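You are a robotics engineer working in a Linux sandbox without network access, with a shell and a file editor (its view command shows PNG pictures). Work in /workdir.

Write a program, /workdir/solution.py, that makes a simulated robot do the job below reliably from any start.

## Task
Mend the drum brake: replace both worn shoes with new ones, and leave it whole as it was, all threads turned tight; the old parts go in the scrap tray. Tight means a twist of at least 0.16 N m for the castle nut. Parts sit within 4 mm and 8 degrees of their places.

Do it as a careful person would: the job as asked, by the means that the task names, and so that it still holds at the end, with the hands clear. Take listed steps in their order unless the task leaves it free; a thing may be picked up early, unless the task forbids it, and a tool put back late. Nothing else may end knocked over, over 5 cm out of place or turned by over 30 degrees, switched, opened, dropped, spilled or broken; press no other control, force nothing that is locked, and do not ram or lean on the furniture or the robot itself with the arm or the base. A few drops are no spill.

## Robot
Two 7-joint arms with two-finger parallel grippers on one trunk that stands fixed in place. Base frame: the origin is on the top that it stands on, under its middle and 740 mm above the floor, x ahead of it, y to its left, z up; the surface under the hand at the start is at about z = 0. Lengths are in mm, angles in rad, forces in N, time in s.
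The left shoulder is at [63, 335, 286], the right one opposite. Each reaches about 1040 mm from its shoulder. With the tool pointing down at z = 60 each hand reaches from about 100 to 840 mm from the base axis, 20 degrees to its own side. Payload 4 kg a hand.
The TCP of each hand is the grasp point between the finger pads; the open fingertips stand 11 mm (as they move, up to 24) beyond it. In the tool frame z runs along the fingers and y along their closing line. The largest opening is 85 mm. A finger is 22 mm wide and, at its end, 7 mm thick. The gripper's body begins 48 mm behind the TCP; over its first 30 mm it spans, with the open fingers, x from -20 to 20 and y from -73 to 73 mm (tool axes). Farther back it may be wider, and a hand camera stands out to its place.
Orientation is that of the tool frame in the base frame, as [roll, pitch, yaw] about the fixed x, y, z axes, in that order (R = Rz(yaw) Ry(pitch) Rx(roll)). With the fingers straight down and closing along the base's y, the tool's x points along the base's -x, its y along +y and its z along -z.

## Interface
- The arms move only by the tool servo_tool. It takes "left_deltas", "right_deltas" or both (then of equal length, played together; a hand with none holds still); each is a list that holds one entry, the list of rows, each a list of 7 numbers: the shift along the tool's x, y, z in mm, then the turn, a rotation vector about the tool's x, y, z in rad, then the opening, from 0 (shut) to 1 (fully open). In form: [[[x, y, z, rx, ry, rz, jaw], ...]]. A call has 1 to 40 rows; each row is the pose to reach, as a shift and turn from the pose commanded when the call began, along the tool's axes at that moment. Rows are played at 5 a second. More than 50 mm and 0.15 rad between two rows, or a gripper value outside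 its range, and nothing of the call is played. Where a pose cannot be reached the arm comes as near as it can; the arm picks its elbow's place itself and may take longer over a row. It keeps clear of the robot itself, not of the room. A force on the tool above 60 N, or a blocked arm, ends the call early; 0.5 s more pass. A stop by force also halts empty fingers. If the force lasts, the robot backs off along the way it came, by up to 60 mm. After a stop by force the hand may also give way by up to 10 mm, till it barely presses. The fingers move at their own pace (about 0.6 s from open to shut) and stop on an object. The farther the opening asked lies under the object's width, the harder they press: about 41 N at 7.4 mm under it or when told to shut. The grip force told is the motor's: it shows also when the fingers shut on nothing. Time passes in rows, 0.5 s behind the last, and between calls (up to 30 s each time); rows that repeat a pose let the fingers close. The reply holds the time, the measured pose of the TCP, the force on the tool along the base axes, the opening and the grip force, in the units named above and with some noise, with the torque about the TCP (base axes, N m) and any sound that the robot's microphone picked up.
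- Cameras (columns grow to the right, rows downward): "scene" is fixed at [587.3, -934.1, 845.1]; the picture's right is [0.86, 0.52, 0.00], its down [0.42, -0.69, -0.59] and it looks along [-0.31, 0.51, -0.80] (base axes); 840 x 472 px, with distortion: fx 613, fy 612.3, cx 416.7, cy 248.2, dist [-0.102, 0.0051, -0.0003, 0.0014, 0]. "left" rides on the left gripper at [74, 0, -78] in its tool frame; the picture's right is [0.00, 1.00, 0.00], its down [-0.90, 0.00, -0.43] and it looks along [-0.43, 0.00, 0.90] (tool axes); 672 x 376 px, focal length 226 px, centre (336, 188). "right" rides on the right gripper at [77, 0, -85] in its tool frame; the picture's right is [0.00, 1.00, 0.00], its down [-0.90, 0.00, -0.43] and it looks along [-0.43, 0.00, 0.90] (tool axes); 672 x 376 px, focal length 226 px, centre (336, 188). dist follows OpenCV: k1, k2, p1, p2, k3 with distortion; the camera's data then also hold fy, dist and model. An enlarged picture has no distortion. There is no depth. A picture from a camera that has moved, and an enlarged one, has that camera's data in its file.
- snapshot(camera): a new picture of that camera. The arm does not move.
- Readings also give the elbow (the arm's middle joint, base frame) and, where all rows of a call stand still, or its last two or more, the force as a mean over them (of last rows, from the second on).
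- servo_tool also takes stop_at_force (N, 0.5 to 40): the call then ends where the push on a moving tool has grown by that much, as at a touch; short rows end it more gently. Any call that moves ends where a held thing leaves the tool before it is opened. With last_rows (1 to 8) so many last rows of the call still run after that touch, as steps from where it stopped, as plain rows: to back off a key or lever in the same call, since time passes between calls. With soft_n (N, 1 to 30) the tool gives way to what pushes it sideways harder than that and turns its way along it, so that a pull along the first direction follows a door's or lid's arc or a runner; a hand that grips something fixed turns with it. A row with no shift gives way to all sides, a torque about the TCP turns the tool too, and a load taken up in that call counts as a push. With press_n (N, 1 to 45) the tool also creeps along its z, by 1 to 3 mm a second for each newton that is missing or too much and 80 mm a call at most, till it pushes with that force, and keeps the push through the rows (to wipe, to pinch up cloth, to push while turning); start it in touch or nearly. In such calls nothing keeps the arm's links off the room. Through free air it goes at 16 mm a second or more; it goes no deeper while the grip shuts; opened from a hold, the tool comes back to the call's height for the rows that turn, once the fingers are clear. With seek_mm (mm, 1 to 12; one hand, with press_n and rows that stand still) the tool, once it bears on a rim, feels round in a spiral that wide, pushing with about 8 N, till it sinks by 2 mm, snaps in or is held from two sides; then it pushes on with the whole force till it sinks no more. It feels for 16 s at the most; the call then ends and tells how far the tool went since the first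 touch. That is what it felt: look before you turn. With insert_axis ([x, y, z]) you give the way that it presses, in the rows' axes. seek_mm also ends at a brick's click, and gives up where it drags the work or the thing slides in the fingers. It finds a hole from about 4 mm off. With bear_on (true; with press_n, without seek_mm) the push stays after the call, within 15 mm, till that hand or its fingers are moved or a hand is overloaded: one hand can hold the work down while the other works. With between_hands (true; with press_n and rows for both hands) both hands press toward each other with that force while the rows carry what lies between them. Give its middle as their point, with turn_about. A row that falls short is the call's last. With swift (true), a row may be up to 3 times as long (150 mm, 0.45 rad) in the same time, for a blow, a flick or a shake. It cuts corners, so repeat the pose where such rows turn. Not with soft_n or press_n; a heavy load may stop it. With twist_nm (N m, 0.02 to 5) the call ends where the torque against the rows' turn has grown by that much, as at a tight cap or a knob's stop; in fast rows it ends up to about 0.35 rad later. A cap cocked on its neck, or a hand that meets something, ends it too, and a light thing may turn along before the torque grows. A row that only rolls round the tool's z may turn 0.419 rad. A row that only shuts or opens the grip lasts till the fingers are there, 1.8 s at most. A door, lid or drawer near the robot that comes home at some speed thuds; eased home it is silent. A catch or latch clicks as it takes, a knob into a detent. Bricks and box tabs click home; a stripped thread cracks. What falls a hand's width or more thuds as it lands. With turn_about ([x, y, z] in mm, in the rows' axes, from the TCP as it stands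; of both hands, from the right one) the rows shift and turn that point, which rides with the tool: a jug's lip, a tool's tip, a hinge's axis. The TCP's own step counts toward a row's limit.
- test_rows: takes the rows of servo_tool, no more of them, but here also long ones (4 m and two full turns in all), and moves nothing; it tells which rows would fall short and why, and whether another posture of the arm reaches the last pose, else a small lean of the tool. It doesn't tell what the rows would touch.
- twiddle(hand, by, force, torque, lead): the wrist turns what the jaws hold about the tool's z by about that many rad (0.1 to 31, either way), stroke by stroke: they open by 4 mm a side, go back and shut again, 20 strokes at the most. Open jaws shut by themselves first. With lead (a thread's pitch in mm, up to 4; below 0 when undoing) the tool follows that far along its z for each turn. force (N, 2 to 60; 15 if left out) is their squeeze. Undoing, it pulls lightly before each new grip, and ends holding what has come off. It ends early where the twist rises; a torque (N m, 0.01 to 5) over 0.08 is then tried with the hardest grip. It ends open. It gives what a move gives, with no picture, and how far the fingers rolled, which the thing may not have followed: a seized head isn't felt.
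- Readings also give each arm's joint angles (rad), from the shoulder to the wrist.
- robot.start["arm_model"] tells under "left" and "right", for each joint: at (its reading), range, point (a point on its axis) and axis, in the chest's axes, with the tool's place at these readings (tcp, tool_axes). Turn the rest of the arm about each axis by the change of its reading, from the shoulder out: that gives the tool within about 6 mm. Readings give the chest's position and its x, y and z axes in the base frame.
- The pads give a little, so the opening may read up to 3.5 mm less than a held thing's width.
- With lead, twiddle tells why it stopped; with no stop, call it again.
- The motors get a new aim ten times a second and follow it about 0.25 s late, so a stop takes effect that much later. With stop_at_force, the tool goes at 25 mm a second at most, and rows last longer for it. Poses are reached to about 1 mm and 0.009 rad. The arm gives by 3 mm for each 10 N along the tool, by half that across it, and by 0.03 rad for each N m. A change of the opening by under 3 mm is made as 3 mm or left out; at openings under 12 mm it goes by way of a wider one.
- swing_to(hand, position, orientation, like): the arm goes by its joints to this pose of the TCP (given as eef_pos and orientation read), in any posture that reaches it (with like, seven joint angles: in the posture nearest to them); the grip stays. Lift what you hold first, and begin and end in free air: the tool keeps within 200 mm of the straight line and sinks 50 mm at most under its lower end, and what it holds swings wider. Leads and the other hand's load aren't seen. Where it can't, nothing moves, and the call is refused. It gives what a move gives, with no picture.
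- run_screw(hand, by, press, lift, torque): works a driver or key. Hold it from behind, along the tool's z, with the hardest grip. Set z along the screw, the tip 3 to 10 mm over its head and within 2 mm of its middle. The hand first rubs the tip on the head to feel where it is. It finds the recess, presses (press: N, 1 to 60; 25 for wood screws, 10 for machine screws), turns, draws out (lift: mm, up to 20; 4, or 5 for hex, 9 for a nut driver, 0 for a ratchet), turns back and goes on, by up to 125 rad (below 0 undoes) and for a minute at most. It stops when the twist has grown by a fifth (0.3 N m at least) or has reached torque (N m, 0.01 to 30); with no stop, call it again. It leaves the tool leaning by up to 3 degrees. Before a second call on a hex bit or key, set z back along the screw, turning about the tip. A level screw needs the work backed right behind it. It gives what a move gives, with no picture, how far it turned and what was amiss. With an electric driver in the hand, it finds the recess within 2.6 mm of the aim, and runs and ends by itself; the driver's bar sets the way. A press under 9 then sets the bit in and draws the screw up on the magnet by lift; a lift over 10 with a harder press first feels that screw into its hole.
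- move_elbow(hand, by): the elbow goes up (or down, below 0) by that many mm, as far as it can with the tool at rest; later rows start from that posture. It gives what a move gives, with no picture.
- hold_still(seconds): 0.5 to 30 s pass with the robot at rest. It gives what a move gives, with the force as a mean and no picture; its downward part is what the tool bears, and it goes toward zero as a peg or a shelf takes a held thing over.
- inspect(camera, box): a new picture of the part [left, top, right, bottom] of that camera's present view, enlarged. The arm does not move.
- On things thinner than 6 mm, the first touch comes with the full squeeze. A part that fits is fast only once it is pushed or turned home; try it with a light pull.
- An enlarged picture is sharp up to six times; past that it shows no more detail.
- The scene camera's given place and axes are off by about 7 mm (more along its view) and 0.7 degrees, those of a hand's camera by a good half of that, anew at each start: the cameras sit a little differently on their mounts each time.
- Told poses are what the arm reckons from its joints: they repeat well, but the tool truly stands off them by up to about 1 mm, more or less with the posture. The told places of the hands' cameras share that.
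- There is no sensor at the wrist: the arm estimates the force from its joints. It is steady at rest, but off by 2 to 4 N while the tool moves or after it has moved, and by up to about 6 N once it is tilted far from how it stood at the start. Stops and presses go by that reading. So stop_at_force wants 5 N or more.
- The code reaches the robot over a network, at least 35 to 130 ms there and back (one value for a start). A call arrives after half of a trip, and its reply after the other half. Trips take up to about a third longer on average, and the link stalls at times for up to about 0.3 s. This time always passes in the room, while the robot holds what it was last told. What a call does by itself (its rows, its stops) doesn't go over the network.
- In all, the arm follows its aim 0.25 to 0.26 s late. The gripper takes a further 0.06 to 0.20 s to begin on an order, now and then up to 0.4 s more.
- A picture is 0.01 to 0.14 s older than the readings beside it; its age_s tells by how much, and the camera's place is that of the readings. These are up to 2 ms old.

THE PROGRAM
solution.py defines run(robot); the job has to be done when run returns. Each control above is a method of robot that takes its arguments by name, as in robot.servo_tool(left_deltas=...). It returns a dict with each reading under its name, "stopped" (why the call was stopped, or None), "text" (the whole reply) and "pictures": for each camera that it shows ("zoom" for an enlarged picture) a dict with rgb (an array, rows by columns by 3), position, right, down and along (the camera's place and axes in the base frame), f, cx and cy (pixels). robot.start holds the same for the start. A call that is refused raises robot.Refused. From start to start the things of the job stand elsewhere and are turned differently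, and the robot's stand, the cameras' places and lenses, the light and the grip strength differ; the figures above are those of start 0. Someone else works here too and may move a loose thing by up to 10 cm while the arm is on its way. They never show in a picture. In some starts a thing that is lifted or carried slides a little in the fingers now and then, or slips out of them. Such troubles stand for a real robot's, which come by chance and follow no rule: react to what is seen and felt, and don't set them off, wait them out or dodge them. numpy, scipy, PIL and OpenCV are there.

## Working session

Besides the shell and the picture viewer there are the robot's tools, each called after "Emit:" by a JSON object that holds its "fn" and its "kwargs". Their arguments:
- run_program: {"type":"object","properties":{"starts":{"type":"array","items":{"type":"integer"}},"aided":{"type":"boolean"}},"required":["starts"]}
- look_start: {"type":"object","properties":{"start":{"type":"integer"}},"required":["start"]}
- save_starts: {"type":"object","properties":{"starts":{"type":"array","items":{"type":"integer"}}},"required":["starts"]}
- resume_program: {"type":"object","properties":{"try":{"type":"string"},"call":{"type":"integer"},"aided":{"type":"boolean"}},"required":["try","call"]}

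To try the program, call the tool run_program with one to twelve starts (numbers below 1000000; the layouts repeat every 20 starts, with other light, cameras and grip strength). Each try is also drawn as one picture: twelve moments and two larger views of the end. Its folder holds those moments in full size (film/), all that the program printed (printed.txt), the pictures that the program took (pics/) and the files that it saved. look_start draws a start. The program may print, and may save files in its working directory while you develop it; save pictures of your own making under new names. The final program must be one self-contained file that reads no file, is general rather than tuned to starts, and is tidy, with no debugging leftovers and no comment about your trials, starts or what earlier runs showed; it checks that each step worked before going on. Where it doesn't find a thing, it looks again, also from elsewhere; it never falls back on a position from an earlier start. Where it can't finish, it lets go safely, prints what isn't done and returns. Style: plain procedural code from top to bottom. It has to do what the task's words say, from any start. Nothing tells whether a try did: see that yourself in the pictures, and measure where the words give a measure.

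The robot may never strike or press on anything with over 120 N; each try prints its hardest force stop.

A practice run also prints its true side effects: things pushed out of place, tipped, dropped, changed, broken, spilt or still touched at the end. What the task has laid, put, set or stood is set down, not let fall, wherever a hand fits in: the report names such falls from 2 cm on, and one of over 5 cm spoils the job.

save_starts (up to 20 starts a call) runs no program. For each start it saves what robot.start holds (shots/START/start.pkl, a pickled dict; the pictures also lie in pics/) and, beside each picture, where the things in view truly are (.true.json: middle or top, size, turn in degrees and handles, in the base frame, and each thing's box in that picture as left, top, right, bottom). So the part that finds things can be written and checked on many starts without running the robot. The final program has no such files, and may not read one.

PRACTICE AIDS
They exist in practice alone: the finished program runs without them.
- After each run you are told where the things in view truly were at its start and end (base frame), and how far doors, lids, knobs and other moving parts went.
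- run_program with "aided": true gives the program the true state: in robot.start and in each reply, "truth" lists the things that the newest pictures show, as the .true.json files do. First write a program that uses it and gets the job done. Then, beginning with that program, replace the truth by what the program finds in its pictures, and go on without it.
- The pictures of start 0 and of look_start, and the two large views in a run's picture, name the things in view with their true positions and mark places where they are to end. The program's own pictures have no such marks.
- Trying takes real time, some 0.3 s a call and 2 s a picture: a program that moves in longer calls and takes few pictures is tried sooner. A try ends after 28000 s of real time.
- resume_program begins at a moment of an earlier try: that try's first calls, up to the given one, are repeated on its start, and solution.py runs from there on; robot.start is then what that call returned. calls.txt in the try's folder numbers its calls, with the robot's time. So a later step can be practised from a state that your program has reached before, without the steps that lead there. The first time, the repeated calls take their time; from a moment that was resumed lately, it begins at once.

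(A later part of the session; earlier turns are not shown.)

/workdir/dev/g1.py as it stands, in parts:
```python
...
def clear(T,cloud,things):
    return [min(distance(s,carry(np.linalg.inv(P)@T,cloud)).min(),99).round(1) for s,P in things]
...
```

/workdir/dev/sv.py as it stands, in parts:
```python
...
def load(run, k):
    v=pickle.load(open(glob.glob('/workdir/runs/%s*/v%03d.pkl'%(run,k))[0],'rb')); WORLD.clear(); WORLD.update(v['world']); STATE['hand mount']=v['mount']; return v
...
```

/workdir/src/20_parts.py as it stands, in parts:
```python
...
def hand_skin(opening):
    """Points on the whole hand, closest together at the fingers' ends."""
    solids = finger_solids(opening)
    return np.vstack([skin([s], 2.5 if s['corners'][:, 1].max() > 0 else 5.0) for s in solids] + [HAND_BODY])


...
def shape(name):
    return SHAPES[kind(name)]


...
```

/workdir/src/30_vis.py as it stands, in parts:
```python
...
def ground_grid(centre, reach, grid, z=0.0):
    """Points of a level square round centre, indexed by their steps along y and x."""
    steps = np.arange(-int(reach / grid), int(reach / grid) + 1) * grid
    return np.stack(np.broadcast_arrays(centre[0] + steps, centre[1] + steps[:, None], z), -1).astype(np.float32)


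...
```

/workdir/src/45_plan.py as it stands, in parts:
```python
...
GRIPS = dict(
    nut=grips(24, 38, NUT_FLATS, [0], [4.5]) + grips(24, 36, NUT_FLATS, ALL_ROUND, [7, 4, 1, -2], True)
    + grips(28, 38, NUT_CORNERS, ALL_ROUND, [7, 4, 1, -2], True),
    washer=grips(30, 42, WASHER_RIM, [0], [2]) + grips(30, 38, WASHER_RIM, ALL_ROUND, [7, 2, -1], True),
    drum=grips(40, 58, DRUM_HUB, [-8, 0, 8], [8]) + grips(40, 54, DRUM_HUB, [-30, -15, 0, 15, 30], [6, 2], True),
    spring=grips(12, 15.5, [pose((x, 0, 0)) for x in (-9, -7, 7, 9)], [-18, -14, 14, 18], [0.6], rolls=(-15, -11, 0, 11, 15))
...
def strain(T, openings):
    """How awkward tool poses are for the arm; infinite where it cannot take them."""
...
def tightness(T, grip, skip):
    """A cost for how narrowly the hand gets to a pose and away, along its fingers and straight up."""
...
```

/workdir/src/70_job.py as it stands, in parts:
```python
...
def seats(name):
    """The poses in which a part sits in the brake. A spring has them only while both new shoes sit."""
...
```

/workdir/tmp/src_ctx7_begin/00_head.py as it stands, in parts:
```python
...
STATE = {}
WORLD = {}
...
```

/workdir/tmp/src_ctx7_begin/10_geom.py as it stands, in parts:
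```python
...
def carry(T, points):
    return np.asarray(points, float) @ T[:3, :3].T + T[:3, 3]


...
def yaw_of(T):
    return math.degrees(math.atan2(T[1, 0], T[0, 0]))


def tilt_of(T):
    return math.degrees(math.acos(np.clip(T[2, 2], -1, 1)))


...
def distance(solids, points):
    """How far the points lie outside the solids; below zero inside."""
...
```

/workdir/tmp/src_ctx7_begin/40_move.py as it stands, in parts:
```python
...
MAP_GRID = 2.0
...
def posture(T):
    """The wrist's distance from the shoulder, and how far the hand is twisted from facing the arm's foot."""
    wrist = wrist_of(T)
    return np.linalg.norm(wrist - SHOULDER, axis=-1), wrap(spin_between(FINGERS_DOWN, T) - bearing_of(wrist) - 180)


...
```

```bash
cd /workdir; cat mk.sh dev/trace.py dev/drop.py dev/x3.py dev/x4.py dev/lib.py dev/mkexp.py dev/sv.py dev/hv.py; ls runs/028_start138 | head -30; ls runs/028_start138/s*.pkl
```

```text
cat src/*.py dev/trace.py > solution.py


# ---- debugging wrappers (development only)
import pickle, time, copy
np.set_printoptions(suppress=True, linewidth=220)
S = {'n': 0, 'calls': 0, 'truth': []}
def say(T):
    return 'None' if T is None else '%s y%.1f t%.1f' % (T[:3, 3].round(1), yaw_of(T), tilt_of(T))
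def tr(name):
    T = WORLD[name] if name in WORLD else held_pose(); c = carry(T, middle(name))
    L = [t for t in S['truth'] if kind(name) in t['name'] and 'centre' in t and 'plate' not in t['name']]
    if not L: return ''
    t = min(L, key=lambda t: np.linalg.norm(c - t['centre']))
    return ' TRUE d%s y%s t%s' % ((c - t['centre']).round(1), t['yaw'], t.get('tilt'))
def log(*a): print('%3d %4.0f' % (S['calls'], S.get('clock', 0)), *a, flush=True)
def wrapfn(name, after):
    f = globals()[name]
    def g(*a, **k):
        S['q'] = [] if name in ('glance', 'check_grip', 'look_inside') else S.get('q', []); t0 = time.process_time()
        r = f(*a, **k); S['dt'] = time.process_time() - t0; after(r, *a, **k); return r
    globals()[name] = g
def qs(): return 'q ' + ' '.join('%.2f' % q for q in S['q'][-4:]) + ' v%d' % S['n']
wrapfn('fit', lambda r, *a, **k: S['q'].append(r[1]))
def _look(v, *a, **k):
    S['n'] += 1
    pickle.dump(dict(v, world=dict(WORLD), mount=STATE['hand mount'], held=STATE.get('held'), grip=STATE.get('grip'), truth=S['truth']), open('v%03d.pkl' % S['n'], 'wb'))
wrapfn('look', _look)
wrapfn('glance', lambda r, robot, name: log('  glance', name, bool(r), say(WORLD[name]), qs(), tr(name)))
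def _cg(r, robot):
    D = np.linalg.inv(S['G0'] @ pose((0, 0, 20))) @ STATE['grip'] @ pose((0, 0, 20))
    log('  grip', D[:3, 3].round(1), Rotation.from_matrix(D[:3, :3]).as_rotvec(degrees=True).round(1), qs(), 'w', STATE['width'], tr(STATE['held']))
wrapfn('check_grip', _cg)
def _take(r, robot, name, grip): S['G0'] = STATE.get('grip'); log('  take', name, r, 'w', STATE['width'], 'z %.0f' % STATE['tool'][2, 3])
wrapfn('take', _take)
wrapfn('bring', lambda r, *a: log('  bring %.1f' % r, 'F', STATE['force']))
def _plan(r, name, goals, choice):
    if name not in WORLD: return log('replan', r and say(r[1]))
    if r is None: return log('plan', name, 'NONE', len(goals), '%.0fs' % S['dt'])
    g, goal = r; A, B = WORLD[name] @ g['pose'], goal @ g['held']
    log('plan', name, 'to', say(goal), 'G', g['pose'][:3, 3].round(0), g['pose'][:3, 2].round(2), 'mk' * g['makeshift'], 'post', np.round(posture(A)), np.round(posture(B)), 'tight %.1f %.1f' % (tightness(A, g, (name, None)), tightness(B, g, (name, name))), '%.0fs' % S['dt'])
wrapfn('plan', _plan)
wrapfn('calibrate', lambda r, *a: log('calibrate %.2f' % r, say(WORLD['brake']), STATE['hand mount'][:3, 3].round(1)))
wrapfn('survey', lambda r, *a: log('survey', *[n + ' ' + say(WORLD[n]) for n in WORLD if 'new' in n or n == 'tray']))
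wrapfn('look_inside', lambda r, *a: log('inside', qs(), *[(np.linalg.inv(T) @ WORLD[n])[:2, 3].round(1).tolist() + [round(yaw_of(np.linalg.inv(T) @ WORLD[n]), 1)] for n, T in inner_parts(WORLD['brake']).items()]))
wrapfn('fit_matches', lambda r, views, name, *a: log('    fits', *['%s %.2f |' % (say(T), q) for T, q in r[:3]]) if 'map' in STATE else None)
wrapfn('likely_places', lambda r, *a: log('    places', np.round(r).tolist(), '%.0fs' % S['dt']))
wrapfn('identify', lambda r, views, name, place: log('    identify', say(r[0]), 'q %.2f' % r[1], 'v%d' % (S['n'] - 3), '%.0fs' % S['dt']))
wrapfn('hunt', lambda r, robot, name, c: log('  HUNT', name, c.round(0), r, say(WORLD[name]), qs()[-22:], '%.0fs' % S['dt'], tr(name)))
wrapfn('changed_places', lambda r, *a: log('  changed', np.round(r)[:, :2].tolist()))
_move = move
def move(robot, name, *a, **k):
    pickle.dump((dict(WORLD), {k: v.astype(np.float32) if k in ('inland', 'heights') else v for k, v in STATE.items() if k not in ('map', 'first views')}), open('s%03d.pkl' % S['calls'], 'wb'))
    return _move(robot, name, *a, **k)
def hook(robot):
    for name in ('servo_tool', 'twiddle', 'inspect', 'snapshot', 'hold_still', 'move_elbow', 'swing_to', 'test_rows'):
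        def wrapcall(f, name):
            def g(*a, **k):
                r = f(*a, **k); S['calls'] += 1; S['clock'] = r.get('clock', S.get('clock', 0))
                if r.get('pictures'): S['truth'] = r.get('truth', [])
                extra = [l for l in r['text'].split('\n') if not l.startswith(('left_', 'right_', 'clock', 'chest', 'right joints', 'left joints', 'stopped', 'truth', 'stops so far'))] if not r.get('pictures') else []
                if name == 'twiddle': log('    twiddle', k['by'], r['right_eef_pos'], 'w', r['right_width'], 'M', r['right_moment'], r['stopped'], extra)
                elif extra or (r['stopped'] and 'force on the tool changed' not in r['stopped']): log('    !', (r['stopped'] or '')[:90], str(extra)[:200], r.get('right_eef_pos'))
                if 'right_elbow' in r and (r['right_elbow'][2] < 520 or abs(wrap(STATE['wrist roll'] - posture(STATE['tool'])[1])) > 80) and S['calls'] > S.get('warned', 0) + 8:
                    S['warned'] = S['calls']; log('    elbow', r['right_elbow'], np.degrees(r['right_joint angles']).round(0))
                return r
            return g
        setattr(robot, name, wrapcall(getattr(robot, name), name))
_run = run
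def run(robot):
    hook(robot); _run(robot)
import builtins
_LOG = open('log.txt', 'w')
def log(*a): builtins.print('%3d %4.0f' % (S['calls'], S.get('clock', 0)), *a, file=_LOG, flush=True)


# ---- drop harness (development only): opens the jaws in mid-carry, and repairs wrong hunts from the truth
import random
D = {'p': 0.7, 'seed': 1, 'done': set(), 'plan': None, 'path': 0.0, 'for': None}
_play = play
def play(robot, path, **options):
    name = STATE['held']
    if not name or STATE['jaw'] > 0:
        D['for'] = None
        return _play(robot, path, **options)
    if 'rng' not in D: D['rng'] = random.Random(int(abs(WORLD['brake'][0, 3]) * 1e4) + D.get('seed', 0))
    rng, centre = D['rng'], WORLD['brake'][:3, 3]
    if D['for'] != name:
        inside = np.linalg.norm((carry(held_pose(), middle(name)) - centre)[:2]) < 70 and held_pose()[2, 3] > 40
        key = (name, STATE['steps done'] >= 3)
        D.update({'for': name, 'path': 0.0, 'plan': None})
        if key not in D['done'] and inside != key[1]:
            D['done'].add(key)
            if rng.random() < D['p']: D['plan'] = ('after', rng.uniform(30, 170)) if inside else ('within', rng.uniform(10, 170))
    if D['plan']:
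        last = STATE['aim']
        for k, T in enumerate(path):
            D['path'] += np.linalg.norm(T[:3, 3] - last[:3, 3]); last = T
            if D['path'] > D['plan'][1] if D['plan'][0] == 'after' else np.linalg.norm((T[:3, 3] - centre)[:2]) < D['plan'][1] and D['path'] > 50:
                first = max(0, k - 8)
                if first and (stopped := _play(robot, path[:first], **options)): return stopped
                rows, width = [], STATE['width']
                for j, U in enumerate(path[first:k + 3] + [path[:k + 3][-1]] * 2):
                    step = np.linalg.inv(STATE['aim']) @ U
                    rows.append([*step[:3, 3].tolist(), *Rotation.from_matrix(step[:3, :3]).as_rotvec().tolist(), (width + 9) / 85 if first + j >= k else 0.0])
                note(robot.servo_tool(right_deltas=[rows])); STATE['aim'] = STATE['tool']
                log('  DROP', name, D['plan'], say(held_pose()), 'rel', (carry(held_pose(), middle(name)) - centre).round(0)); D['plan'] = None
                _play(robot, [STATE['aim']])
                return 'the held thing left the tool'
    return _play(robot, path, **options)

def true_thing(robot, name):
    key = {'shoe': 'worn' if 'worn' in name else 'new'}.get(kind(name), kind(name))
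    L = [t for t in S['truth'] + robot.snapshot(camera='scene').get('truth', []) if key in t['name'] and kind(name) in t['name'] and 'centre' in t and 'plate' not in t['name']]
    twins = [carry(T, middle(o)) for o, T in WORLD.items() if o != name and o.split()[1:] == name.split()[1:] and kind(o) == kind(name)]
    return max(L, key=lambda t: min([np.linalg.norm(c - t['centre']) for c in twins] + [99]), default=None)

_hunt, _look_round = hunt, look_round
def look_round(robot, *a):
    return _look_round(robot, *a)
wrapfn('look', lambda *a, **k: D.setdefault('truths', []).extend(S['truth']))
def hunt(robot, name, centre):
    D['truths'] = []; first = S['n'] + 1; world = dict(WORLD)
    r = _hunt(robot, name, centre); S['truth'] = D['truths']; t = true_thing(robot, name) if name != 'tray' else None
    pickle.dump(dict(name=name, centre=centre, first=first, last=S['n'], truth=t, world=world, result=r and WORLD[name]), open('h%03d.pkl' % first, 'wb'))
    if not t:
        log('  ** no truth for', name); return r
    tilt = tilt_of(WORLD[name]); off = np.linalg.norm(carry(WORLD[name], middle(name)) - t['centre'])
    inside = np.abs((t['centre'] - centre)[:2]).max() < 105
    good = r and off < 5 and min(abs(tilt - t['tilt']), abs(180 - tilt - t['tilt']) if kind(name) in ('washer', 'spring') else 99) < 12
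    log('  ** hunt', name, 'v%d' % first, 'OK' if good else 'WRONG' if r else 'MISSED' if inside else 'outside', t['centre'], t['yaw'], t['tilt'])
    if good or (not r and not inside) or (r and off < 5): return r
    c, size = np.array(t['centre']), girth(name); WORLD[name] = world[name]
    WORLD[name], q = identify(_look_round(robot, c + (65 + size) * UP, 40, c, size + 14), name, c)
    log('  ** repaired', say(WORLD[name]), 'q %.2f' % q, tr(name))
    return True
from sv import *
def say(T): return '%s y%.0f t%.0f' % (T[:3, 3].round(1), yaw_of(T), tilt_of(T))
def state(run):
    f=sorted(glob.glob('/workdir/runs/%s*/s[0-9]*.pkl'%run))[0]; St=pickle.load(open(f,'rb'))[1]
    W=pickle.load(open(f,'rb'))[0]
    STATE.update({k:St[k] for k in ('inland','heights')}); STATE['kept for the drum']=[]; STATE['map']=ground_grid(W['brake'][:3,3],480,MAP_GRID)
if __name__=='__main__':
    print(len(hand_skin(15.5)),{k:len(v) for k,v in GRIPS.items()})
    for run,name,k in (('023_start42','first spring',25),('023_start44','second spring',34),('023_start54','drum',67)):
        state(run); close=[load(run,k),load(run,k+1)]
        if name=='drum': WORLD[name]=pose((528.2,-493.3,8.2),43); WORLD[name]=best_of(refine(close,name,WORLD[name]@pose(yaw=a,pitch=7)@pose(yaw=-a),(3,3,3,7,7,7)) for a in range(0,360,60))[0]
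        T,q=refine(close,name,WORLD[name],(2,2,2,7,7,7)); L,ql=refine(close,name,grounded(name,levelled(T)),(2,2,0,0,0,3))
        print(name,say(T),round(q,2),'level',say(L),round(ql,2),'grounded',say(grounded(name,T)))
        WORLD[name]=grounded(name,L if ql>q-0.08 else T)
        t0=time.time(); r=plan(name,bench_goals(name),GRIPS[kind(name)]); print('%.1fs'%(time.time()-t0))
        if r:
            g,goal=r; print(g['held'][:3,3].round(1),g['pose'][:3,2].round(2),say(goal),tightness(WORLD[name]@g['pose'],g,(name,None)))
from x3 import *
run,name,k='023_start42','first spring',25
state(run); close=[load(run,k),load(run,k+1)]
WORLD[name]=pose((292.6,-415,51.6),157)
print(carry(np.linalg.inv(WORLD[name]),WORLD['brake'][:3,3]).round(1))
G=GRIPS['spring']; P=np.array([WORLD[name]@g['pose'] for g in G]); ok=np.isfinite(strain(P,15.5))
H=hand_skin(15.5)
res=[]
for i in np.flatnonzero(ok):
    pts=carry(P[i],H[::3]); g=gaps(pts,3); res.append((g.min(),i))
res.sort(reverse=True)
for c,i in res[:14]:
    pts=carry(P[i],H); W=dict(WORLD); out=[]
    for n in W:
        d=distance(shape(n),carry(np.linalg.inv(W[n]),pts))
        if d.min()<1.5: out.append((n,round(d.min(),1),H[d.argmin()].round(0).tolist()))
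    g=G[i]; tip=carry(g['held'],(0,0,tip_reach(12)))
    print('tip',tip.round(1),'z',g['pose'][:3,2].round(2),'heldz',g['held'][:3,2].round(2),out,tightness(P[i],g,(name,None)))
# loads the source pieces for offline work
import math, functools, glob, pickle, sys, time, numpy as np, cv2
from scipy.spatial.transform import Rotation
from scipy.ndimage import maximum_filter1d
np.set_printoptions(suppress=True, linewidth=220)
for _f in sorted(glob.glob('/workdir/src/*.py')):
    exec(compile(open(_f).read(), _f, 'exec'))
STATE['hand mount'] = np.eye(4); STATE['held'] = None
from pk import mont
def oldview(f):
    p = pickle.load(open(f, 'rb')); T = np.eye(4); T[:3, :3] = p['R']; T[:3, 3] = p['p']
    return make_view(p, T, p['w'])
def draw(view, items, k=1, fingers=False):
    im = cv2.resize(view['rgb'][..., ::-1], None, fx=k, fy=k, interpolation=cv2.INTER_CUBIC).copy()
    for n, (solids, T) in enumerate(items):
        l = trace(view, solids, T, [it for m, it in enumerate(items) if m != n], gap=max(0.4, 5 * pixel_size(view, T[:3, 3]) / k))
        for u in project(view, carry(T, l['points'])):
            cv2.circle(im, tuple(((u + 0.5) * k * 16 - 8).astype(int)), 12, (255, 0, 255), -1, cv2.LINE_AA, 4)
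    if fingers:
        cs, _ = cv2.findContours(cv2.resize(finger_mask(view), None, fx=k, fy=k), cv2.RETR_LIST, cv2.CHAIN_APPROX_NONE); cv2.drawContours(im, cs, -1, (0, 255, 255), 1)
    return im
def newview(f):
    return pickle.load(open(f, 'rb'))
def views(run):
    return {int(f.split('/')[-1][1:3]): newview(f) for f in sorted(glob.glob(f'/workdir/runs/{run}*/v*.pkl'))}
import json
def truth(n):
    T = {}
    for c in ('scene', 'right', 'left'):
        for t in json.load(open(f'/workdir/shots/{n}/pics/000_{c}.true.json'))['things']:
            T[(t['name'], str(t.get('centre', t.get('top'))))] = t
    return list(T.values())
def true_of(n, name):
    return [t for t in truth(n) if name in t['name']]
SET = [0, 2, 4, 5, 6, 7, 11, 14, 16, 17, 18, 19]
# python3 dev/mkexp.py RUN CALL exp.py [more.py]: solution.py that loads the state saved at CALL and calls experiment(robot)
import sys, glob, pickle, base64, zlib, numpy as np
run, call = sys.argv[1], int(sys.argv[2])
files=sorted(glob.glob('/workdir/runs/%s*/s[0-9]*.pkl'%run), key=lambda f:int(f.split('/')[-1][1:-4]))
f=[f for f in files if int(f.split('/')[-1][1:-4])<=call][-1]; print(f)
W,St=pickle.load(open(f,'rb'))
for k in ('inland','heights'): St[k]=St[k].astype(np.float16)
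blob=base64.b85encode(zlib.compress(pickle.dumps((W,St)),9)).decode()
src=''.join(open(f).read() for f in sorted(glob.glob('/workdir/src/*.py')))+open('/workdir/dev/trace.py').read()
for extra in sys.argv[3:]: src+='\n'+open(extra).read()
src+='''
import base64, zlib
W0, SAVED = pickle.loads(zlib.decompress(base64.b85decode(%r)))
S['calls'] = %d
def mend(robot):
    STATE.update({k: v.astype(float) if k in ('inland', 'heights') else v for k, v in SAVED.items()}); WORLD.update(W0)
    note(robot.start); STATE['aim'] = STATE['tool']
    STATE['map'] = ground_grid(STATE['first world']['brake'][:3, 3], 480, MAP_GRID); STATE['first views'] = []
    experiment(robot)
''' % (blob, call)
open('/workdir/solution.py','w').write(src); print(len(src))
from lib import *
def load(run, k):
    v=pickle.load(open(glob.glob('/workdir/runs/%s*/v%03d.pkl'%(run,k))[0],'rb')); WORLD.clear(); WORLD.update(v['world']); STATE['hand mount']=v['mount']; return v
if __name__=='__main__':
    ims=[]
    for k in map(int,sys.argv[3:]):
        v=load(sys.argv[1],k)
        items=[(shape(v['held']),v['tool']@np.linalg.inv(v['grip']))] if v['held'] else []
        im=draw(v,items); cv2.putText(im,'v%d'%k,(4,16),0,0.6,(0,255,255),2); ims.append(im)
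    mont(ims,'tmp/a.png',int(sys.argv[2]))
# montage of the four hunt views with the true centre marked
from sv import *
run,k=sys.argv[1],int(sys.argv[2]); h=pickle.load(open(glob.glob('/workdir/runs/%s*/h%03d.pkl'%(run,k))[0],'rb'))
ims=[]
for i in range(4):
    v=load(run,k+i); im=v['rgb'][...,::-1].copy(); u=project(v,np.array(h['truth']['centre']))
    cv2.circle(im,tuple(u.astype(int)),32,(255,0,255),1); ims.append(im); print(pixel_size(v,h['truth']['centre']),v['focal'])
mont(ims,'tmp/%s.png'%(sys.argv[3] if len(sys.argv)>3 else 'a'),2)
calls.txt
film
film.png
h011.pkl
h034.pkl
h045.pkl
h055.pkl
h072.pkl
h083.pkl
h100.pkl
h109.pkl
h126.pkl
h140.pkl
h152.pkl
log.txt
pics
printed.txt
s022.pkl
s151.pkl
s197.pkl
s216.pkl
s369.pkl
s388.pkl
s463.pkl
s511.pkl
s529.pkl
s547.pkl
solution.py
v001.pkl
v002.pkl
runs/028_start138/s022.pkl
runs/028_start138/s151.pkl
runs/028_start138/s197.pkl
runs/028_start138/s216.pkl
runs/028_start138/s369.pkl
runs/028_start138/s388.pkl
runs/028_start138/s463.pkl
runs/028_start138/s511.pkl
runs/028_start138/s529.pkl
runs/028_start138/s547.pkl
```

```bash
cd /workdir; grep -n "NONE" runs/028_start138/log.txt | head; tail -80 runs/028_start138/log.txt | cut -c1-220
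```

```text
29: 84  479 plan nut NONE 96 0s
30: 84  479 plan nut NONE 96 0s
31: 84  479 plan nut NONE 96 0s
45:118  585 plan nut NONE 96 0s
46:118  585 plan nut NONE 96 0s
47:118  585 plan nut NONE 96 0s
98:246  990 plan first spring NONE 864 0s
99:246  990 plan first spring NONE 864 0s
100:246  990 plan first spring NONE 864 0s
101:246  990 plan first spring NONE 0 0s
586 2139   grip [ 1.8 -0.1 -1.8] [-1.2  0.9 -0.1] q 0.26 0.64 0.66 0.70 v177 w 11.6  TRUE d[-0.3 -0.6 -1.6] y30.0 t0
588 2144   bring -1.2 F [-1.3  0.1 -0.9]
592 2151   glance second spring True [ 322.9 -204.1    5.8] y-150.0 t0.0 q 0.82 0.82 0.82 0.83 v178  TRUE d[ 0.9 -0.1 -0.2] y30.0 t0
592 2151 plan second spring NONE 14 2s
592 2151 plan second spring to [ 321.7 -204.3    5.8] y-150.0 t0.0 G [-8.  0. 22.] [ 0.  0. -1.]  post [304.   4.] [303.   4.] tight 3.4 0.7 2s
594 2172   glance second spring True [ 323.  -204.1    5.8] y-150.0 t0.0 q 0.86 0.86 0.86 0.87 v179  TRUE d[ 1.  -0.1 -0.2] y30.0 t0
599 2184   take second spring True w 11.6 z 68
601 2187   grip [ 1.9 -0.  -2.5] [2.1 1.  0. ] q 0.29 0.55 0.66 0.70 v180 w 11.6  TRUE d[-1.1 -1.3 -1.8] y30.0 t0
603 2192   bring -1.5 F [-0.3 -0.3 -0.1]
607 2199   glance second spring True [ 323.3 -203.2    5.8] y-150.0 t0.0 q 0.84 0.84 0.84 0.83 v181  TRUE d[ 1.3 -0.2 -0.2] y30.0 t0
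607 2199 plan second spring NONE 14 2s
607 2199 plan second spring to [ 321.7 -204.3    5.8] y-150.0 t0.0 G [-8.  0. 22.] [ 0.  0. -1.]  post [305.   4.] [303.   4.] tight 3.4 0.7 2s
609 2220   glance second spring True [ 322.9 -203.4    5.8] y-150.0 t0.0 q 0.86 0.86 0.86 0.86 v182  TRUE d[ 0.9 -0.4 -0.2] y30.0 t0
614 2232   take second spring True w 11.6 z 67
616 2235   grip [ 2.2 -0.4 -3.5] [-2.1  2.  -0.1] q 0.27 0.59 0.65 0.68 v183 w 11.6  TRUE d[-1.2 -1.  -3. ] y30.0 t0
618 2240   bring -2.3 F [-0.6 -0.5  0.9]
622 2246   glance second spring True [ 323.1 -203.5    5.8] y-149.8 t0.0 q 0.84 0.84 0.84 0.84 v184  TRUE d[ 0.1  0.5 -0.2] y30.0 t0
622 2246 plan second spring NONE 14 2s
622 2246 plan second spring to [ 321.7 -204.3    5.8] y-150.0 t0.0 G [-8.  0. 22.] [ 0.  0. -1.]  post [304.   4.] [303.   4.] tight 3.4 0.7 2s
624 2268   glance second spring True [ 323.1 -203.7    5.8] y-149.8 t0.0 q 0.84 0.84 0.85 0.86 v185  TRUE d[ 0.1  0.3 -0.2] y30.0 t0
629 2280   take second spring True w 11.6 z 67
631 2283   grip [ 0.7  0.2 -1. ] [ 1.3  0.4 -0.2] q 0.24 0.66 0.68 0.77 v186 w 11.6  TRUE d[-0.5 -0.2 -1.5] y30.0 t0
633 2288   bring -0.9 F [-0.2 -0.7  0.1]
637 2294   glance second spring True [ 322.2 -203.9    5.8] y-150.2 t0.0 q 0.83 0.83 0.83 0.83 v187  TRUE d[ 0.2  0.1 -0.2] y30.0 t0
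637 2294 plan second spring NONE 14 2s
637 2294 plan second spring to [ 321.7 -204.3    5.8] y-150.0 t0.0 G [-8.  0. 22.] [ 0.  0. -1.]  post [303.   4.] [303.   4.] tight 3.4 0.7 2s
639 2316   glance second spring True [ 322.  -204.2    5.8] y-150.2 t0.0 q 0.83 0.83 0.86 0.86 v188  TRUE d[ 0.  -0.2 -0.2] y30.0 t0
644 2329   take second spring True w 11.6 z 67
646 2331   grip [-0.  -0.2  0. ] [ 0.  -0.  -0.1] q 0.36 0.70 0.69 0.72 v189 w 11.6  TRUE d[ 0.  -0.1 -0.7] y30.0 t1
648 2337   bring -0.4 F [-1.1 -1.3  0.5]
652 2343   glance second spring True [ 322.2 -203.7    5.8] y-150.0 t0.0 q 0.84 0.84 0.84 0.84 v190  TRUE d[ 0.2  0.3 -0.2] y30.0 t0
652 2343 plan second spring NONE 14 2s
652 2343 plan second spring to [ 321.7 -204.3    5.8] y-150.0 t0.0 G [-8.  0. 22.] [ 0.  0. -1.]  post [303.   4.] [303.   4.] tight 3.4 0.7 2s
654 2364   glance second spring True [ 322.  -203.6    5.8] y-150.0 t0.0 q 0.85 0.85 0.86 0.85 v191  TRUE d[ 0.   0.4 -0.2] y30.0 t0
659 2378   take second spring True w 11.6 z 67
661 2380   grip [ 1.4 -0.2 -1.4] [ 2.   0.4 -0.1] q 0.23 0.56 0.63 0.68 v192 w 11.6  TRUE d[-0.3 -0.4 -1.1] y30.0 t0
663 2385   bring -1.1 F [-1.6 -1.   0.7]
667 2392   glance second spring True [ 322.4 -203.4    5.8] y-150.0 t0.0 q 0.83 0.83 0.82 0.83 v193  TRUE d[ 0.4 -0.4 -0.2] y30.0 t0
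667 2392 plan second spring NONE 14 2s
667 2392 plan second spring to [ 321.7 -204.3    5.8] y-150.0 t0.0 G [-8.  0. 22.] [ 0.  0. -1.]  post [304.   4.] [303.   4.] tight 3.4 0.7 2s
669 2413   glance second spring True [ 322.7 -203.7    5.8] y-150.0 t0.0 q 0.86 0.86 0.87 0.87 v194  TRUE d[ 0.7 -0.7 -0.2] y30.0 t0
674 2426   take second spring True w 11.6 z 67
676 2428   grip [ 0.3 -0.2  0. ] [ 0.  -0.  -0.1] q 0.25 0.62 0.64 0.64 v195 w 11.6  TRUE d[ 0.4 -0.1  0.6] y30.0 t0
678 2434   bring 0.5 F [-1.7 -0.9 -0.5]
682 2440   glance second spring True [ 322.  -204.5    5.8] y-150.0 t0.0 q 0.83 0.83 0.83 0.83 v196  TRUE d[ 1.  -0.5 -0.2] y30.0 t0
682 2440 plan second spring NONE 14 2s
682 2440 plan second spring to [ 321.7 -204.3    5.8] y-150.0 t0.0 G [-8.  0. 22.] [ 0.  0. -1.]  post [303.   4.] [303.   4.] tight 3.4 0.7 2s
684 2461   glance second spring True [ 322.  -204.2    5.8] y-150.0 t0.0 q 0.85 0.85 0.86 0.86 v197  TRUE d[ 1.  -0.2 -0.2] y30.0 t0
689 2474   take second spring True w 11.6 z 67
691 2476   grip [ 1.  0. -0.] [ 0.  -0.  -0.1] q 0.25 0.62 0.63 0.68 v198 w 11.6  TRUE d[0.1 0.1 0.3] y30.0 t0
693 2482   bring -0.1 F [-2.1 -0.1 -0.5]
697 2488   glance second spring True [ 322.8 -204.2    5.8] y-150.0 t0.0 q 0.82 0.82 0.81 0.82 v199  TRUE d[ 0.8 -0.2 -0.2] y30.0 t0
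697 2488 plan second spring NONE 14 2s
697 2488 plan second spring to [ 321.7 -204.3    5.8] y-150.0 t0.0 G [-8.  0. 22.] [ 0.  0. -1.]  post [304.   4.] [303.   4.] tight 3.4 0.7 2s
699 2510   glance second spring True [ 322.7 -204.5    5.8] y-150.0 t0.0 q 0.84 0.84 0.84 0.84 v200  TRUE d[ 0.7 -0.5 -0.2] y30.0 t0
704 2523   take second spring True w 11.6 z 67
706 2526   grip [ 2.2 -0.3 -2.1] [2.2 1.3 0. ] q 0.27 0.59 0.64 0.66 v201 w 11.6  TRUE d[-1.2 -0.6 -2.1] y30.0 t0
708 2531   bring -1.4 F [-1.3  0.7  0.5]
712 2537   glance second spring True [ 322.5 -203.5    5.8] y-150.1 t0.0 q 0.84 0.84 0.83 0.83 v202  TRUE d[ 0.5 -0.5 -0.2] y30.0 t0
712 2537 plan second spring NONE 14 1s
712 2537 plan second spring to [ 321.7 -204.3    5.8] y-150.0 t0.0 G [-8.  0. 22.] [ 0.  0. -1.]  post [304.   4.] [303.   4.] tight 3.4 0.7 2s
714 2559   glance second spring True [ 322.6 -203.4    5.8] y-150.0 t0.0 q 0.86 0.86 0.85 0.87 v203  TRUE d[ 0.6 -0.4 -0.2] y30.0 t0
719 2572   take second spring True w 11.6 z 67
721 2574   grip [ 2.  -0.2 -2.9] [ 2.1  1.3 -0.1] q 0.23 0.57 0.61 0.69 v204 w 11.6  TRUE d[-1.1 -0.7 -2.4] y30.0 t0
723 2580   bring -1.6 F [-1.8 -1.2 -0.1]
727 2586   glance second spring True [ 322.9 -203.1    5.8] y-150.0 t0.0 q 0.83 0.83 0.83 0.82 v205  TRUE d[ 0.9 -0.1 -0.2] y30.0 t0
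727 2586 plan second spring NONE 14 2s
727 2586 plan second spring to [ 321.7 -204.3    5.8] y-150.0 t0.0 G [-8.  0. 22.] [ 0.  0. -1.]  post [304.   4.] [303.   4.] tight 3.4 0.7 2s
729 2610   glance second spring True [ 322.8 -203.3    5.8] y-150.0 t0.0 q 0.85 0.85 0.87 0.87 v206  TRUE d[ 0.8 -0.3 -0.2] y30.0 t0
734 2622   take second spring True w 11.6 z 67
736 2625   grip [ 2.3 -0.1 -3.2] [ 1.3  1.5 -0.2] q 0.22 0.57 0.69 0.67 v207 w 11.6  TRUE d[-1.4 -0.8 -2.5] y30.0 t0
738 2630   bring -2.0 F [-2.3  0.2  0.8]
742 2636   glance second spring True [ 323.8 -203.5    5.8] y-149.9 t0.0 q 0.82 0.82 0.81 0.82 v208  TRUE d[ 0.8 -0.5 -0.2] y30.0 t0
742 2636 plan second spring NONE 14 2s
742 2636 plan second spring to [ 321.7 -204.3    5.8] y-150.0 t0.0 G [-8.  0. 22.] [ 0.  0. -1.]  post [305.   4.] [303.   4.] tight 3.4 0.7 2s
744 2659   glance second spring True [ 323.5 -203.5    5.8] y-149.9 t0.0 q 0.84 0.84 0.85 0.85 v209  TRUE d[ 0.5 -0.5 -0.2] y30.0 t0
749 2672   take second spring True w 11.6 z 67
751 2674   grip [ 0.6 -0.3 -0. ] [-0.   0.  -0.1] q 0.30 0.69 0.69 0.69 v210 w 11.6  TRUE d[-0.  -0.9 -0.6] y30.0 t0
753 2680   bring -0.1 F [-1.5 -0.5  0.6]
757 2686   glance second spring True [ 322.7 -203.9    5.8] y-150.0 t0.0 q 0.83 0.83 0.84 0.83 v211  TRUE d[ 0.7  0.1 -0.2] y30.0 t0
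```

```bash
cd /workdir; cat > dev/st.py <<'EOF'
# helpers: load a saved state
from sv import *
def say(T): return '%s y%.0f t%.0f' % (T[:3, 3].round(1), yaw_of(T), tilt_of(T))
def saved(run, call=None):
    files=sorted(glob.glob('/workdir/runs/%s*/s[0-9]*.pkl'%run), key=lambda f:int(f.split('/')[-1][1:-4]))
    f=[f for f in files if call is None or int(f.split('/')[-1][1:-4])<=call][-1]
    W,St=pickle.load(open(f,'rb')); WORLD.clear(); WORLD.update(W); STATE.update(St)
    STATE['map']=ground_grid(St['first world']['brake'][:3,3],480,MAP_GRID); STATE.setdefault('kept place',None)
def culprits(T, opening, skip=None, lim=1.5):
    H=hand_skin(opening); pts=carry(T,H); out=[]
    for n in WORLD:
        if n==skip: continue
        d=distance(shape(n),carry(np.linalg.inv(WORLD[n]),pts))
        if d.min()<lim: out.append((n,round(d.min(),1),H[d.argmin()].round(0).tolist()))
    return out
EOF
cat > dev/y1.py <<'EOF'
from st import *
saved('028_start138',547)
name='second spring'
for n,T in WORLD.items(): print(n,say(T))
usual=[g for g in GRIPS['spring'] if not g['makeshift']]
res=[]
for goal in seats(name):
    for g in usual:
        B=goal@g['held']; s=strain(B,g['opening'])
        t=tightness(B,g,(name,name)) if np.isfinite(s) else np.nan
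        res.append((s,t,goal,g))
print(len(res), sum(np.isfinite(r[0]) for r in res), sum(np.isfinite(r[1]) for r in res))
seen=set()
for s,t,goal,g in res:
    B=goal@g['held']; key=tuple(B.round(1).ravel())
    if key in seen: continue
    seen.add(key)
    L=np.linalg.inv(WORLD['brake'])@B
    c=culprits(B,15.5,name,2.5)
    if min([x[1] for x in c]+[9])>-0.5: print('%.1f %.1f'%(s,t),np.round(posture(B)),L[:3,3].round(0),L[:3,2].round(2),c)
EOF
python3 dev/y1.py; grep -n "first spring\|second spring" runs/028_start138/log.txt | sed -n 1,200p | grep -n "plan" | head -40 | cut -c1-220
```

```text
arm [  60. -330.    0.] y0 t0
brake [ 297.7 -396.3   -0. ] y135 t0
leaflet [ 470.3 -113.8   -0. ] y-58 t0
tray [ 160.1 -137.6    0.6] y135 t0
nut [ 394.2 -300.8    0.4] y18 t0
washer [ 407.7 -480.7    0.1] y150 t0
drum [ 357.  -600.7   -0.1] y60 t0
second spring [ 322.  -202.7    5.8] y-150 t0
first worn shoe [ 218.2 -195.4    4.4] y135 t0
second worn shoe [104.7 -81.7   5. ] y-45 t0
first new shoe [ 297.5 -397.    45. ] y134 t0
second new shoe [ 297.9 -395.8   45. ] y-45 t0
first spring [ 276.6 -418.3   66. ] y135 t0
2520 1500 320
2.7 5.1 [243. 119.] [ 16. -34.  88.] [-0.31  0.14 -0.94] [('brake', np.float64(1.6), [-3.0, -22.0, 17.0]), ('first new shoe', np.float64(0.5), [8.0, 18.0, 18.0])]
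2.2 inf [257. 124.] [ 15. -34.  89.] [-0.24  0.15 -0.96] [('brake', np.float64(-0.1), [-14.0, -38.0, -22.0]), ('first new shoe', np.float64(0.7), [8.0, 18.0, 18.0])]
1.1 inf [257. -56.] [ 15. -34.  89.] [-0.24  0.15 -0.96] [('brake', np.float64(-0.1), [14.0, 38.0, -22.0]), ('first new shoe', np.float64(0.7), [-8.0, -18.0, 18.0])]
1.8 5.1 [243. -61.] [ 16. -34.  88.] [-0.31  0.14 -0.94] [('brake', np.float64(1.6), [3.0, 22.0, 17.0]), ('first new shoe', np.float64(0.5), [-8.0, -18.0, 18.0])]
2.7 4.5 [244. 120.] [ 14. -34.  88.] [-0.31  0.14 -0.94] [('brake', np.float64(1.0), [-3.0, -22.0, 17.0]), ('first new shoe', np.float64(2.4), [8.0, 18.0, 18.0])]
1.8 4.5 [244. -60.] [ 14. -34.  88.] [-0.31  0.14 -0.94] [('brake', np.float64(1.0), [3.0, 22.0, 17.0]), ('first new shoe', np.float64(2.4), [-8.0, -18.0, 18.0])]
2.4 3.8 [394. 147.] [-14. -34.  88.] [ 0.31  0.15 -0.94] [('brake', np.float64(1.3), [3.0, -22.0, 17.0])]
0.7 3.8 [394. -33.] [-14. -34.  88.] [ 0.31  0.15 -0.94] [('brake', np.float64(1.3), [-3.0, 22.0, 17.0])]
2.2 4.8 [379. 146.] [-15. -34.  89.] [ 0.24  0.16 -0.96] [('brake', np.float64(1.1), [14.0, -38.0, -22.0])]
2.4 2.9 [395. 148.] [-16. -34.  88.] [ 0.31  0.15 -0.94] [('brake', np.float64(1.9), [6.0, -22.0, 17.0]), ('second new shoe', np.float64(2.5), [-11.0, 15.0, 16.0])]
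0.7 2.9 [395. -32.] [-16. -34.  88.] [ 0.31  0.15 -0.94] [('brake', np.float64(1.9), [-6.0, 22.0, 17.0]), ('second new shoe', np.float64(2.5), [11.0, -15.0, 16.0])]
0.5 4.8 [379. -34.] [-15. -34.  89.] [ 0.24  0.16 -0.96] [('brake', np.float64(1.1), [-14.0, 38.0, -22.0])]
2.4 inf [255. 118.] [ 16. -35.  88.] [-0.31  0.19 -0.93] [('first new shoe', np.float64(0.5), [8.0, 18.0, 18.0])]
2.0 5.2 [269. 122.] [ 15. -35.  89.] [-0.24  0.2  -0.95] [('brake', np.float64(0.5), [-14.0, -39.0, -23.0]), ('first new shoe', np.float64(0.7), [8.0, 18.0, 18.0])]
1.0 5.2 [269. -58.] [ 15. -35.  89.] [-0.24  0.2  -0.95] [('brake', np.float64(0.5), [14.0, 39.0, -23.0]), ('first new shoe', np.float64(0.7), [-8.0, -18.0, 18.0])]
1.5 inf [255. -62.] [ 16. -35.  88.] [-0.31  0.19 -0.93] [('first new shoe', np.float64(0.5), [-8.0, -18.0, 18.0])]
2.4 4.2 [256. 118.] [ 14. -35.  88.] [-0.31  0.19 -0.93] [('brake', np.float64(1.8), [-14.0, -39.0, -23.0]), ('first new shoe', np.float64(1.8), [11.0, 15.0, 24.0])]
1.5 4.2 [256. -62.] [ 14. -35.  88.] [-0.31  0.19 -0.93] [('brake', np.float64(1.8), [14.0, 39.0, -23.0]), ('first new shoe', np.float64(1.8), [-11.0, -15.0, 24.0])]
2.2 inf [386. 143.] [-13. -35.  89.] [ 0.24  0.21 -0.95] [('brake', np.float64(-0.2), [14.0, -39.0, -23.0])]
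2.5 2.6 [401. 145.] [-14. -35.  88.] [ 0.31  0.2  -0.93] [('brake', np.float64(2.0), [-9.0, 15.0, 24.0])]
0.8 2.6 [401. -35.] [-14. -35.  88.] [ 0.31  0.2  -0.93] [('brake', np.float64(2.0), [9.0, -15.0, 24.0])]
0.7 inf [386. -37.] [-13. -35.  89.] [ 0.24  0.21 -0.95] [('brake', np.float64(-0.2), [-14.0, 39.0, -23.0])]
2.2 3.2 [387. 143.] [-15. -35.  89.] [ 0.24  0.21 -0.95] [('brake', np.float64(1.6), [14.0, -39.0, -23.0]), ('second new shoe', np.float64(2.4), [-11.0, 15.0, 16.0])]
2.5 3.5 [403. 145.] [-16. -35.  88.] [ 0.31  0.2  -0.93] [('second new shoe', np.float64(2.3), [-11.0, 15.0, 16.0])]
0.8 3.5 [403. -35.] [-16. -35.  88.] [ 0.31  0.2  -0.93] [('second new shoe', np.float64(2.3), [11.0, -15.0, 16.0])]
0.7 3.2 [387. -37.] [-15. -35.  89.] [ 0.24  0.21 -0.95] [('brake', np.float64(1.6), [-14.0, 39.0, -23.0]), ('second new shoe', np.float64(2.4), [11.0, -15.0, 16.0])]
2.2 inf [268. 117.] [ 16. -36.  88.] [-0.31  0.24 -0.92] [('first new shoe', np.float64(0.5), [8.0, 18.0, 18.0])]
1.9 inf [281. 121.] [ 15. -36.  88.] [-0.25  0.25 -0.94] [('brake', np.float64(2.1), [-14.0, -39.0, -23.0]), ('first new shoe', np.float64(0.7), [8.0, 18.0, 18.0])]
1.0 inf [281. -59.] [ 15. -36.  88.] [-0.25  0.25 -0.94] [('brake', np.float64(2.1), [14.0, 39.0, -23.0]), ('first new shoe', np.float64(0.7), [-8.0, -18.0, 18.0])]
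1.4 inf [268. -63.] [ 16. -36.  88.] [-0.31  0.24 -0.92] [('first new shoe', np.float64(0.5), [-8.0, -18.0, 18.0])]
2.2 4.3 [269. 117.] [ 14. -36.  88.] [-0.31  0.24 -0.92] [('first new shoe', np.float64(1.2), [11.0, 15.0, 24.0])]
1.9 4.7 [282. 121.] [ 13. -36.  88.] [-0.25  0.25 -0.94] [('brake', np.float64(0.7), [-14.0, -39.0, -23.0]), ('first new shoe', np.float64(1.9), [11.0, 15.0, 24.0])]
1.0 4.7 [282. -59.] [ 13. -36.  88.] [-0.25  0.25 -0.94] [('brake', np.float64(0.7), [14.0, 39.0, -23.0]), ('first new shoe', np.float64(1.9), [-11.0, -15.0, 24.0])]
1.4 4.3 [269. -63.] [ 14. -36.  88.] [-0.31  0.24 -0.92] [('first new shoe', np.float64(1.2), [-11.0, -15.0, 24.0])]
2.3 3.5 [394. 141.] [-13. -36.  88.] [ 0.24  0.25 -0.94] [('brake', np.float64(1.5), [14.0, -39.0, -23.0])]
2.5 2.9 [409. 142.] [-14. -36.  88.] [ 0.31  0.25 -0.92] [('brake', np.float64(1.9), [-9.0, 15.0, 24.0])]
1.0 2.9 [409. -38.] [-14. -36.  88.] [ 0.31  0.25 -0.92] [('brake', np.float64(1.9), [9.0, -15.0, 24.0])]
0.8 3.5 [394. -39.] [-13. -36.  88.] [ 0.24  0.25 -0.94] [('brake', np.float64(1.5), [-14.0, 39.0, -23.0])]
2.3 3.7 [396. 141.] [-15. -36.  88.] [ 0.24  0.25 -0.94] [('brake', np.float64(2.3), [-6.0, 15.0, 24.0]), ('second new shoe', np.float64(2.2), [-11.0, 15.0, 16.0])]
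2.5 4.1 [411. 143.] [-16. -36.  88.] [ 0.31  0.25 -0.92] [('brake', np.float64(2.1), [-6.0, 15.0, 24.0]), ('second new shoe', np.float64(2.0), [-11.0, 15.0, 13.0])]
1.0 4.1 [411. -37.] [-16. -36.  88.] [ 0.31  0.25 -0.92] [('brake', np.float64(2.1), [6.0, -15.0, 24.0]), ('second new shoe', np.float64(2.0), [11.0, -15.0, 13.0])]
0.8 3.7 [396. -39.] [-15. -36.  88.] [ 0.24  0.25 -0.94] [('brake', np.float64(2.3), [6.0, -15.0, 24.0]), ('second new shoe', np.float64(2.2), [11.0, -15.0, 16.0])]
1:86:216  897 plan first spring to [ 321.7 -204.3    5.8] y180.0 t0.0 G [-13.   6.  22.] [ 0.24 -0.25 -0.94]  post [316.   0.] [374. -20.] tight 4.6 1.9 4s
8:98:246  990 plan first spring NONE 864 0s
9:99:246  990 plan first spring NONE 864 0s
10:100:246  990 plan first spring NONE 864 0s
11:101:246  990 plan first spring NONE 0 0s
13:103:248 1010 plan second spring to [ 321.7 -204.3    5.8] y0.0 t0.0 G [15.  6. 22.] [-0.24 -0.25 -0.94]  post [395. -39.] [376. -20.] tight 3.7 1.9 4s
21:116:279 1121 plan first spring NONE 864 0s
22:117:279 1121 plan first spring NONE 864 0s
23:118:279 1121 plan first spring NONE 864 0s
24:119:279 1121 plan first spring NONE 0 0s
26:121:281 1131 plan second spring to [ 321.7 -204.3    5.8] y-150.0 t0.0 G [-8. -4. 22.] [ 0.    0.19 -0.98]  post [324. -38.] [303.   4.] tight 3.4 0.7 5s
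31:128:300 1176 plan first spring NONE 864 0s
32:129:300 1176 plan first spring NONE 864 0s
33:130:300 1176 plan first spring NONE 864 0s
34:131:300 1176 plan first spring NONE 0 0s
38:152:350 1374 plan first spring to [ 585.7 -456.3    5.8] y180.0 t0.0 G [-16.  -4.  22.] [ 0.31  0.18 -0.93]  post [285. -13.] [651.  11.] tight 3.6 3.1 5s
42:220:529 1958 plan first spring to [ 276.3 -417.6   66. ] y135.7 t9.0 G [-14.   0.  23.] [ 0.31  0.   -0.95]  post [652.  11.] [341.  -5.] tight 3.5 4.3 2s
46:227:547 2003 plan second spring NONE 14 2s
47:228:547 2003 plan second spring to [ 321.7 -204.3    5.8] y-150.0 t0.0 G [-8.  0. 22.] [ 0.  0. -1.]  post [304.   4.] [303.   4.] tight 3.4 0.7 2s
51:234:562 2053 plan second spring NONE 14 2s
52:235:562 2053 plan second spring to [ 321.7 -204.3    5.8] y-150.0 t0.0 G [-8.  0. 22.] [ 0.  0. -1.]  post [304.   4.] [303.   4.] tight 3.4 0.7 2s
56:241:577 2102 plan second spring NONE 14 2s
57:242:577 2102 plan second spring to [ 321.7 -204.3    5.8] y-150.0 t0.0 G [-8.  0. 22.] [ 0.  0. -1.]  post [303.   4.] [303.   4.] tight 3.4 0.7 2s
61:248:592 2151 plan second spring NONE 14 2s
62:249:592 2151 plan second spring to [ 321.7 -204.3    5.8] y-150.0 t0.0 G [-8.  0. 22.] [ 0.  0. -1.]  post [304.   4.] [303.   4.] tight 3.4 0.7 2s
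66:255:607 2199 plan second spring NONE 14 2s
67:256:607 2199 plan second spring to [ 321.7 -204.3    5.8] y-150.0 t0.0 G [-8.  0. 22.] [ 0.  0. -1.]  post [305.   4.] [303.   4.] tight 3.4 0.7 2s
71:262:622 2246 plan second spring NONE 14 2s
72:263:622 2246 plan second spring to [ 321.7 -204.3    5.8] y-150.0 t0.0 G [-8.  0. 22.] [ 0.  0. -1.]  post [304.   4.] [303.   4.] tight 3.4 0.7 2s
76:269:637 2294 plan second spring NONE 14 2s
77:270:637 2294 plan second spring to [ 321.7 -204.3    5.8] y-150.0 t0.0 G [-8.  0. 22.] [ 0.  0. -1.]  post [303.   4.] [303.   4.] tight 3.4 0.7 2s
81:276:652 2343 plan second spring NONE 14 2s
82:277:652 2343 plan second spring to [ 321.7 -204.3    5.8] y-150.0 t0.0 G [-8.  0. 22.] [ 0.  0. -1.]  post [303.   4.] [303.   4.] tight 3.4 0.7 2s
86:283:667 2392 plan second spring NONE 14 2s
87:284:667 2392 plan second spring to [ 321.7 -204.3    5.8] y-150.0 t0.0 G [-8.  0. 22.] [ 0.  0. -1.]  post [304.   4.] [303.   4.] tight 3.4 0.7 2s
91:290:682 2440 plan second spring NONE 14 2s
92:291:682 2440 plan second spring to [ 321.7 -204.3    5.8] y-150.0 t0.0 G [-8.  0. 22.] [ 0.  0. -1.]  post [303.   4.] [303.   4.] tight 3.4 0.7 2s
96:297:697 2488 plan second spring NONE 14 2s
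97:298:697 2488 plan second spring to [ 321.7 -204.3    5.8] y-150.0 t0.0 G [-8.  0. 22.] [ 0.  0. -1.]  post [304.   4.] [303.   4.] tight 3.4 0.7 2s
101:304:712 2537 plan second spring NONE 14 1s
```

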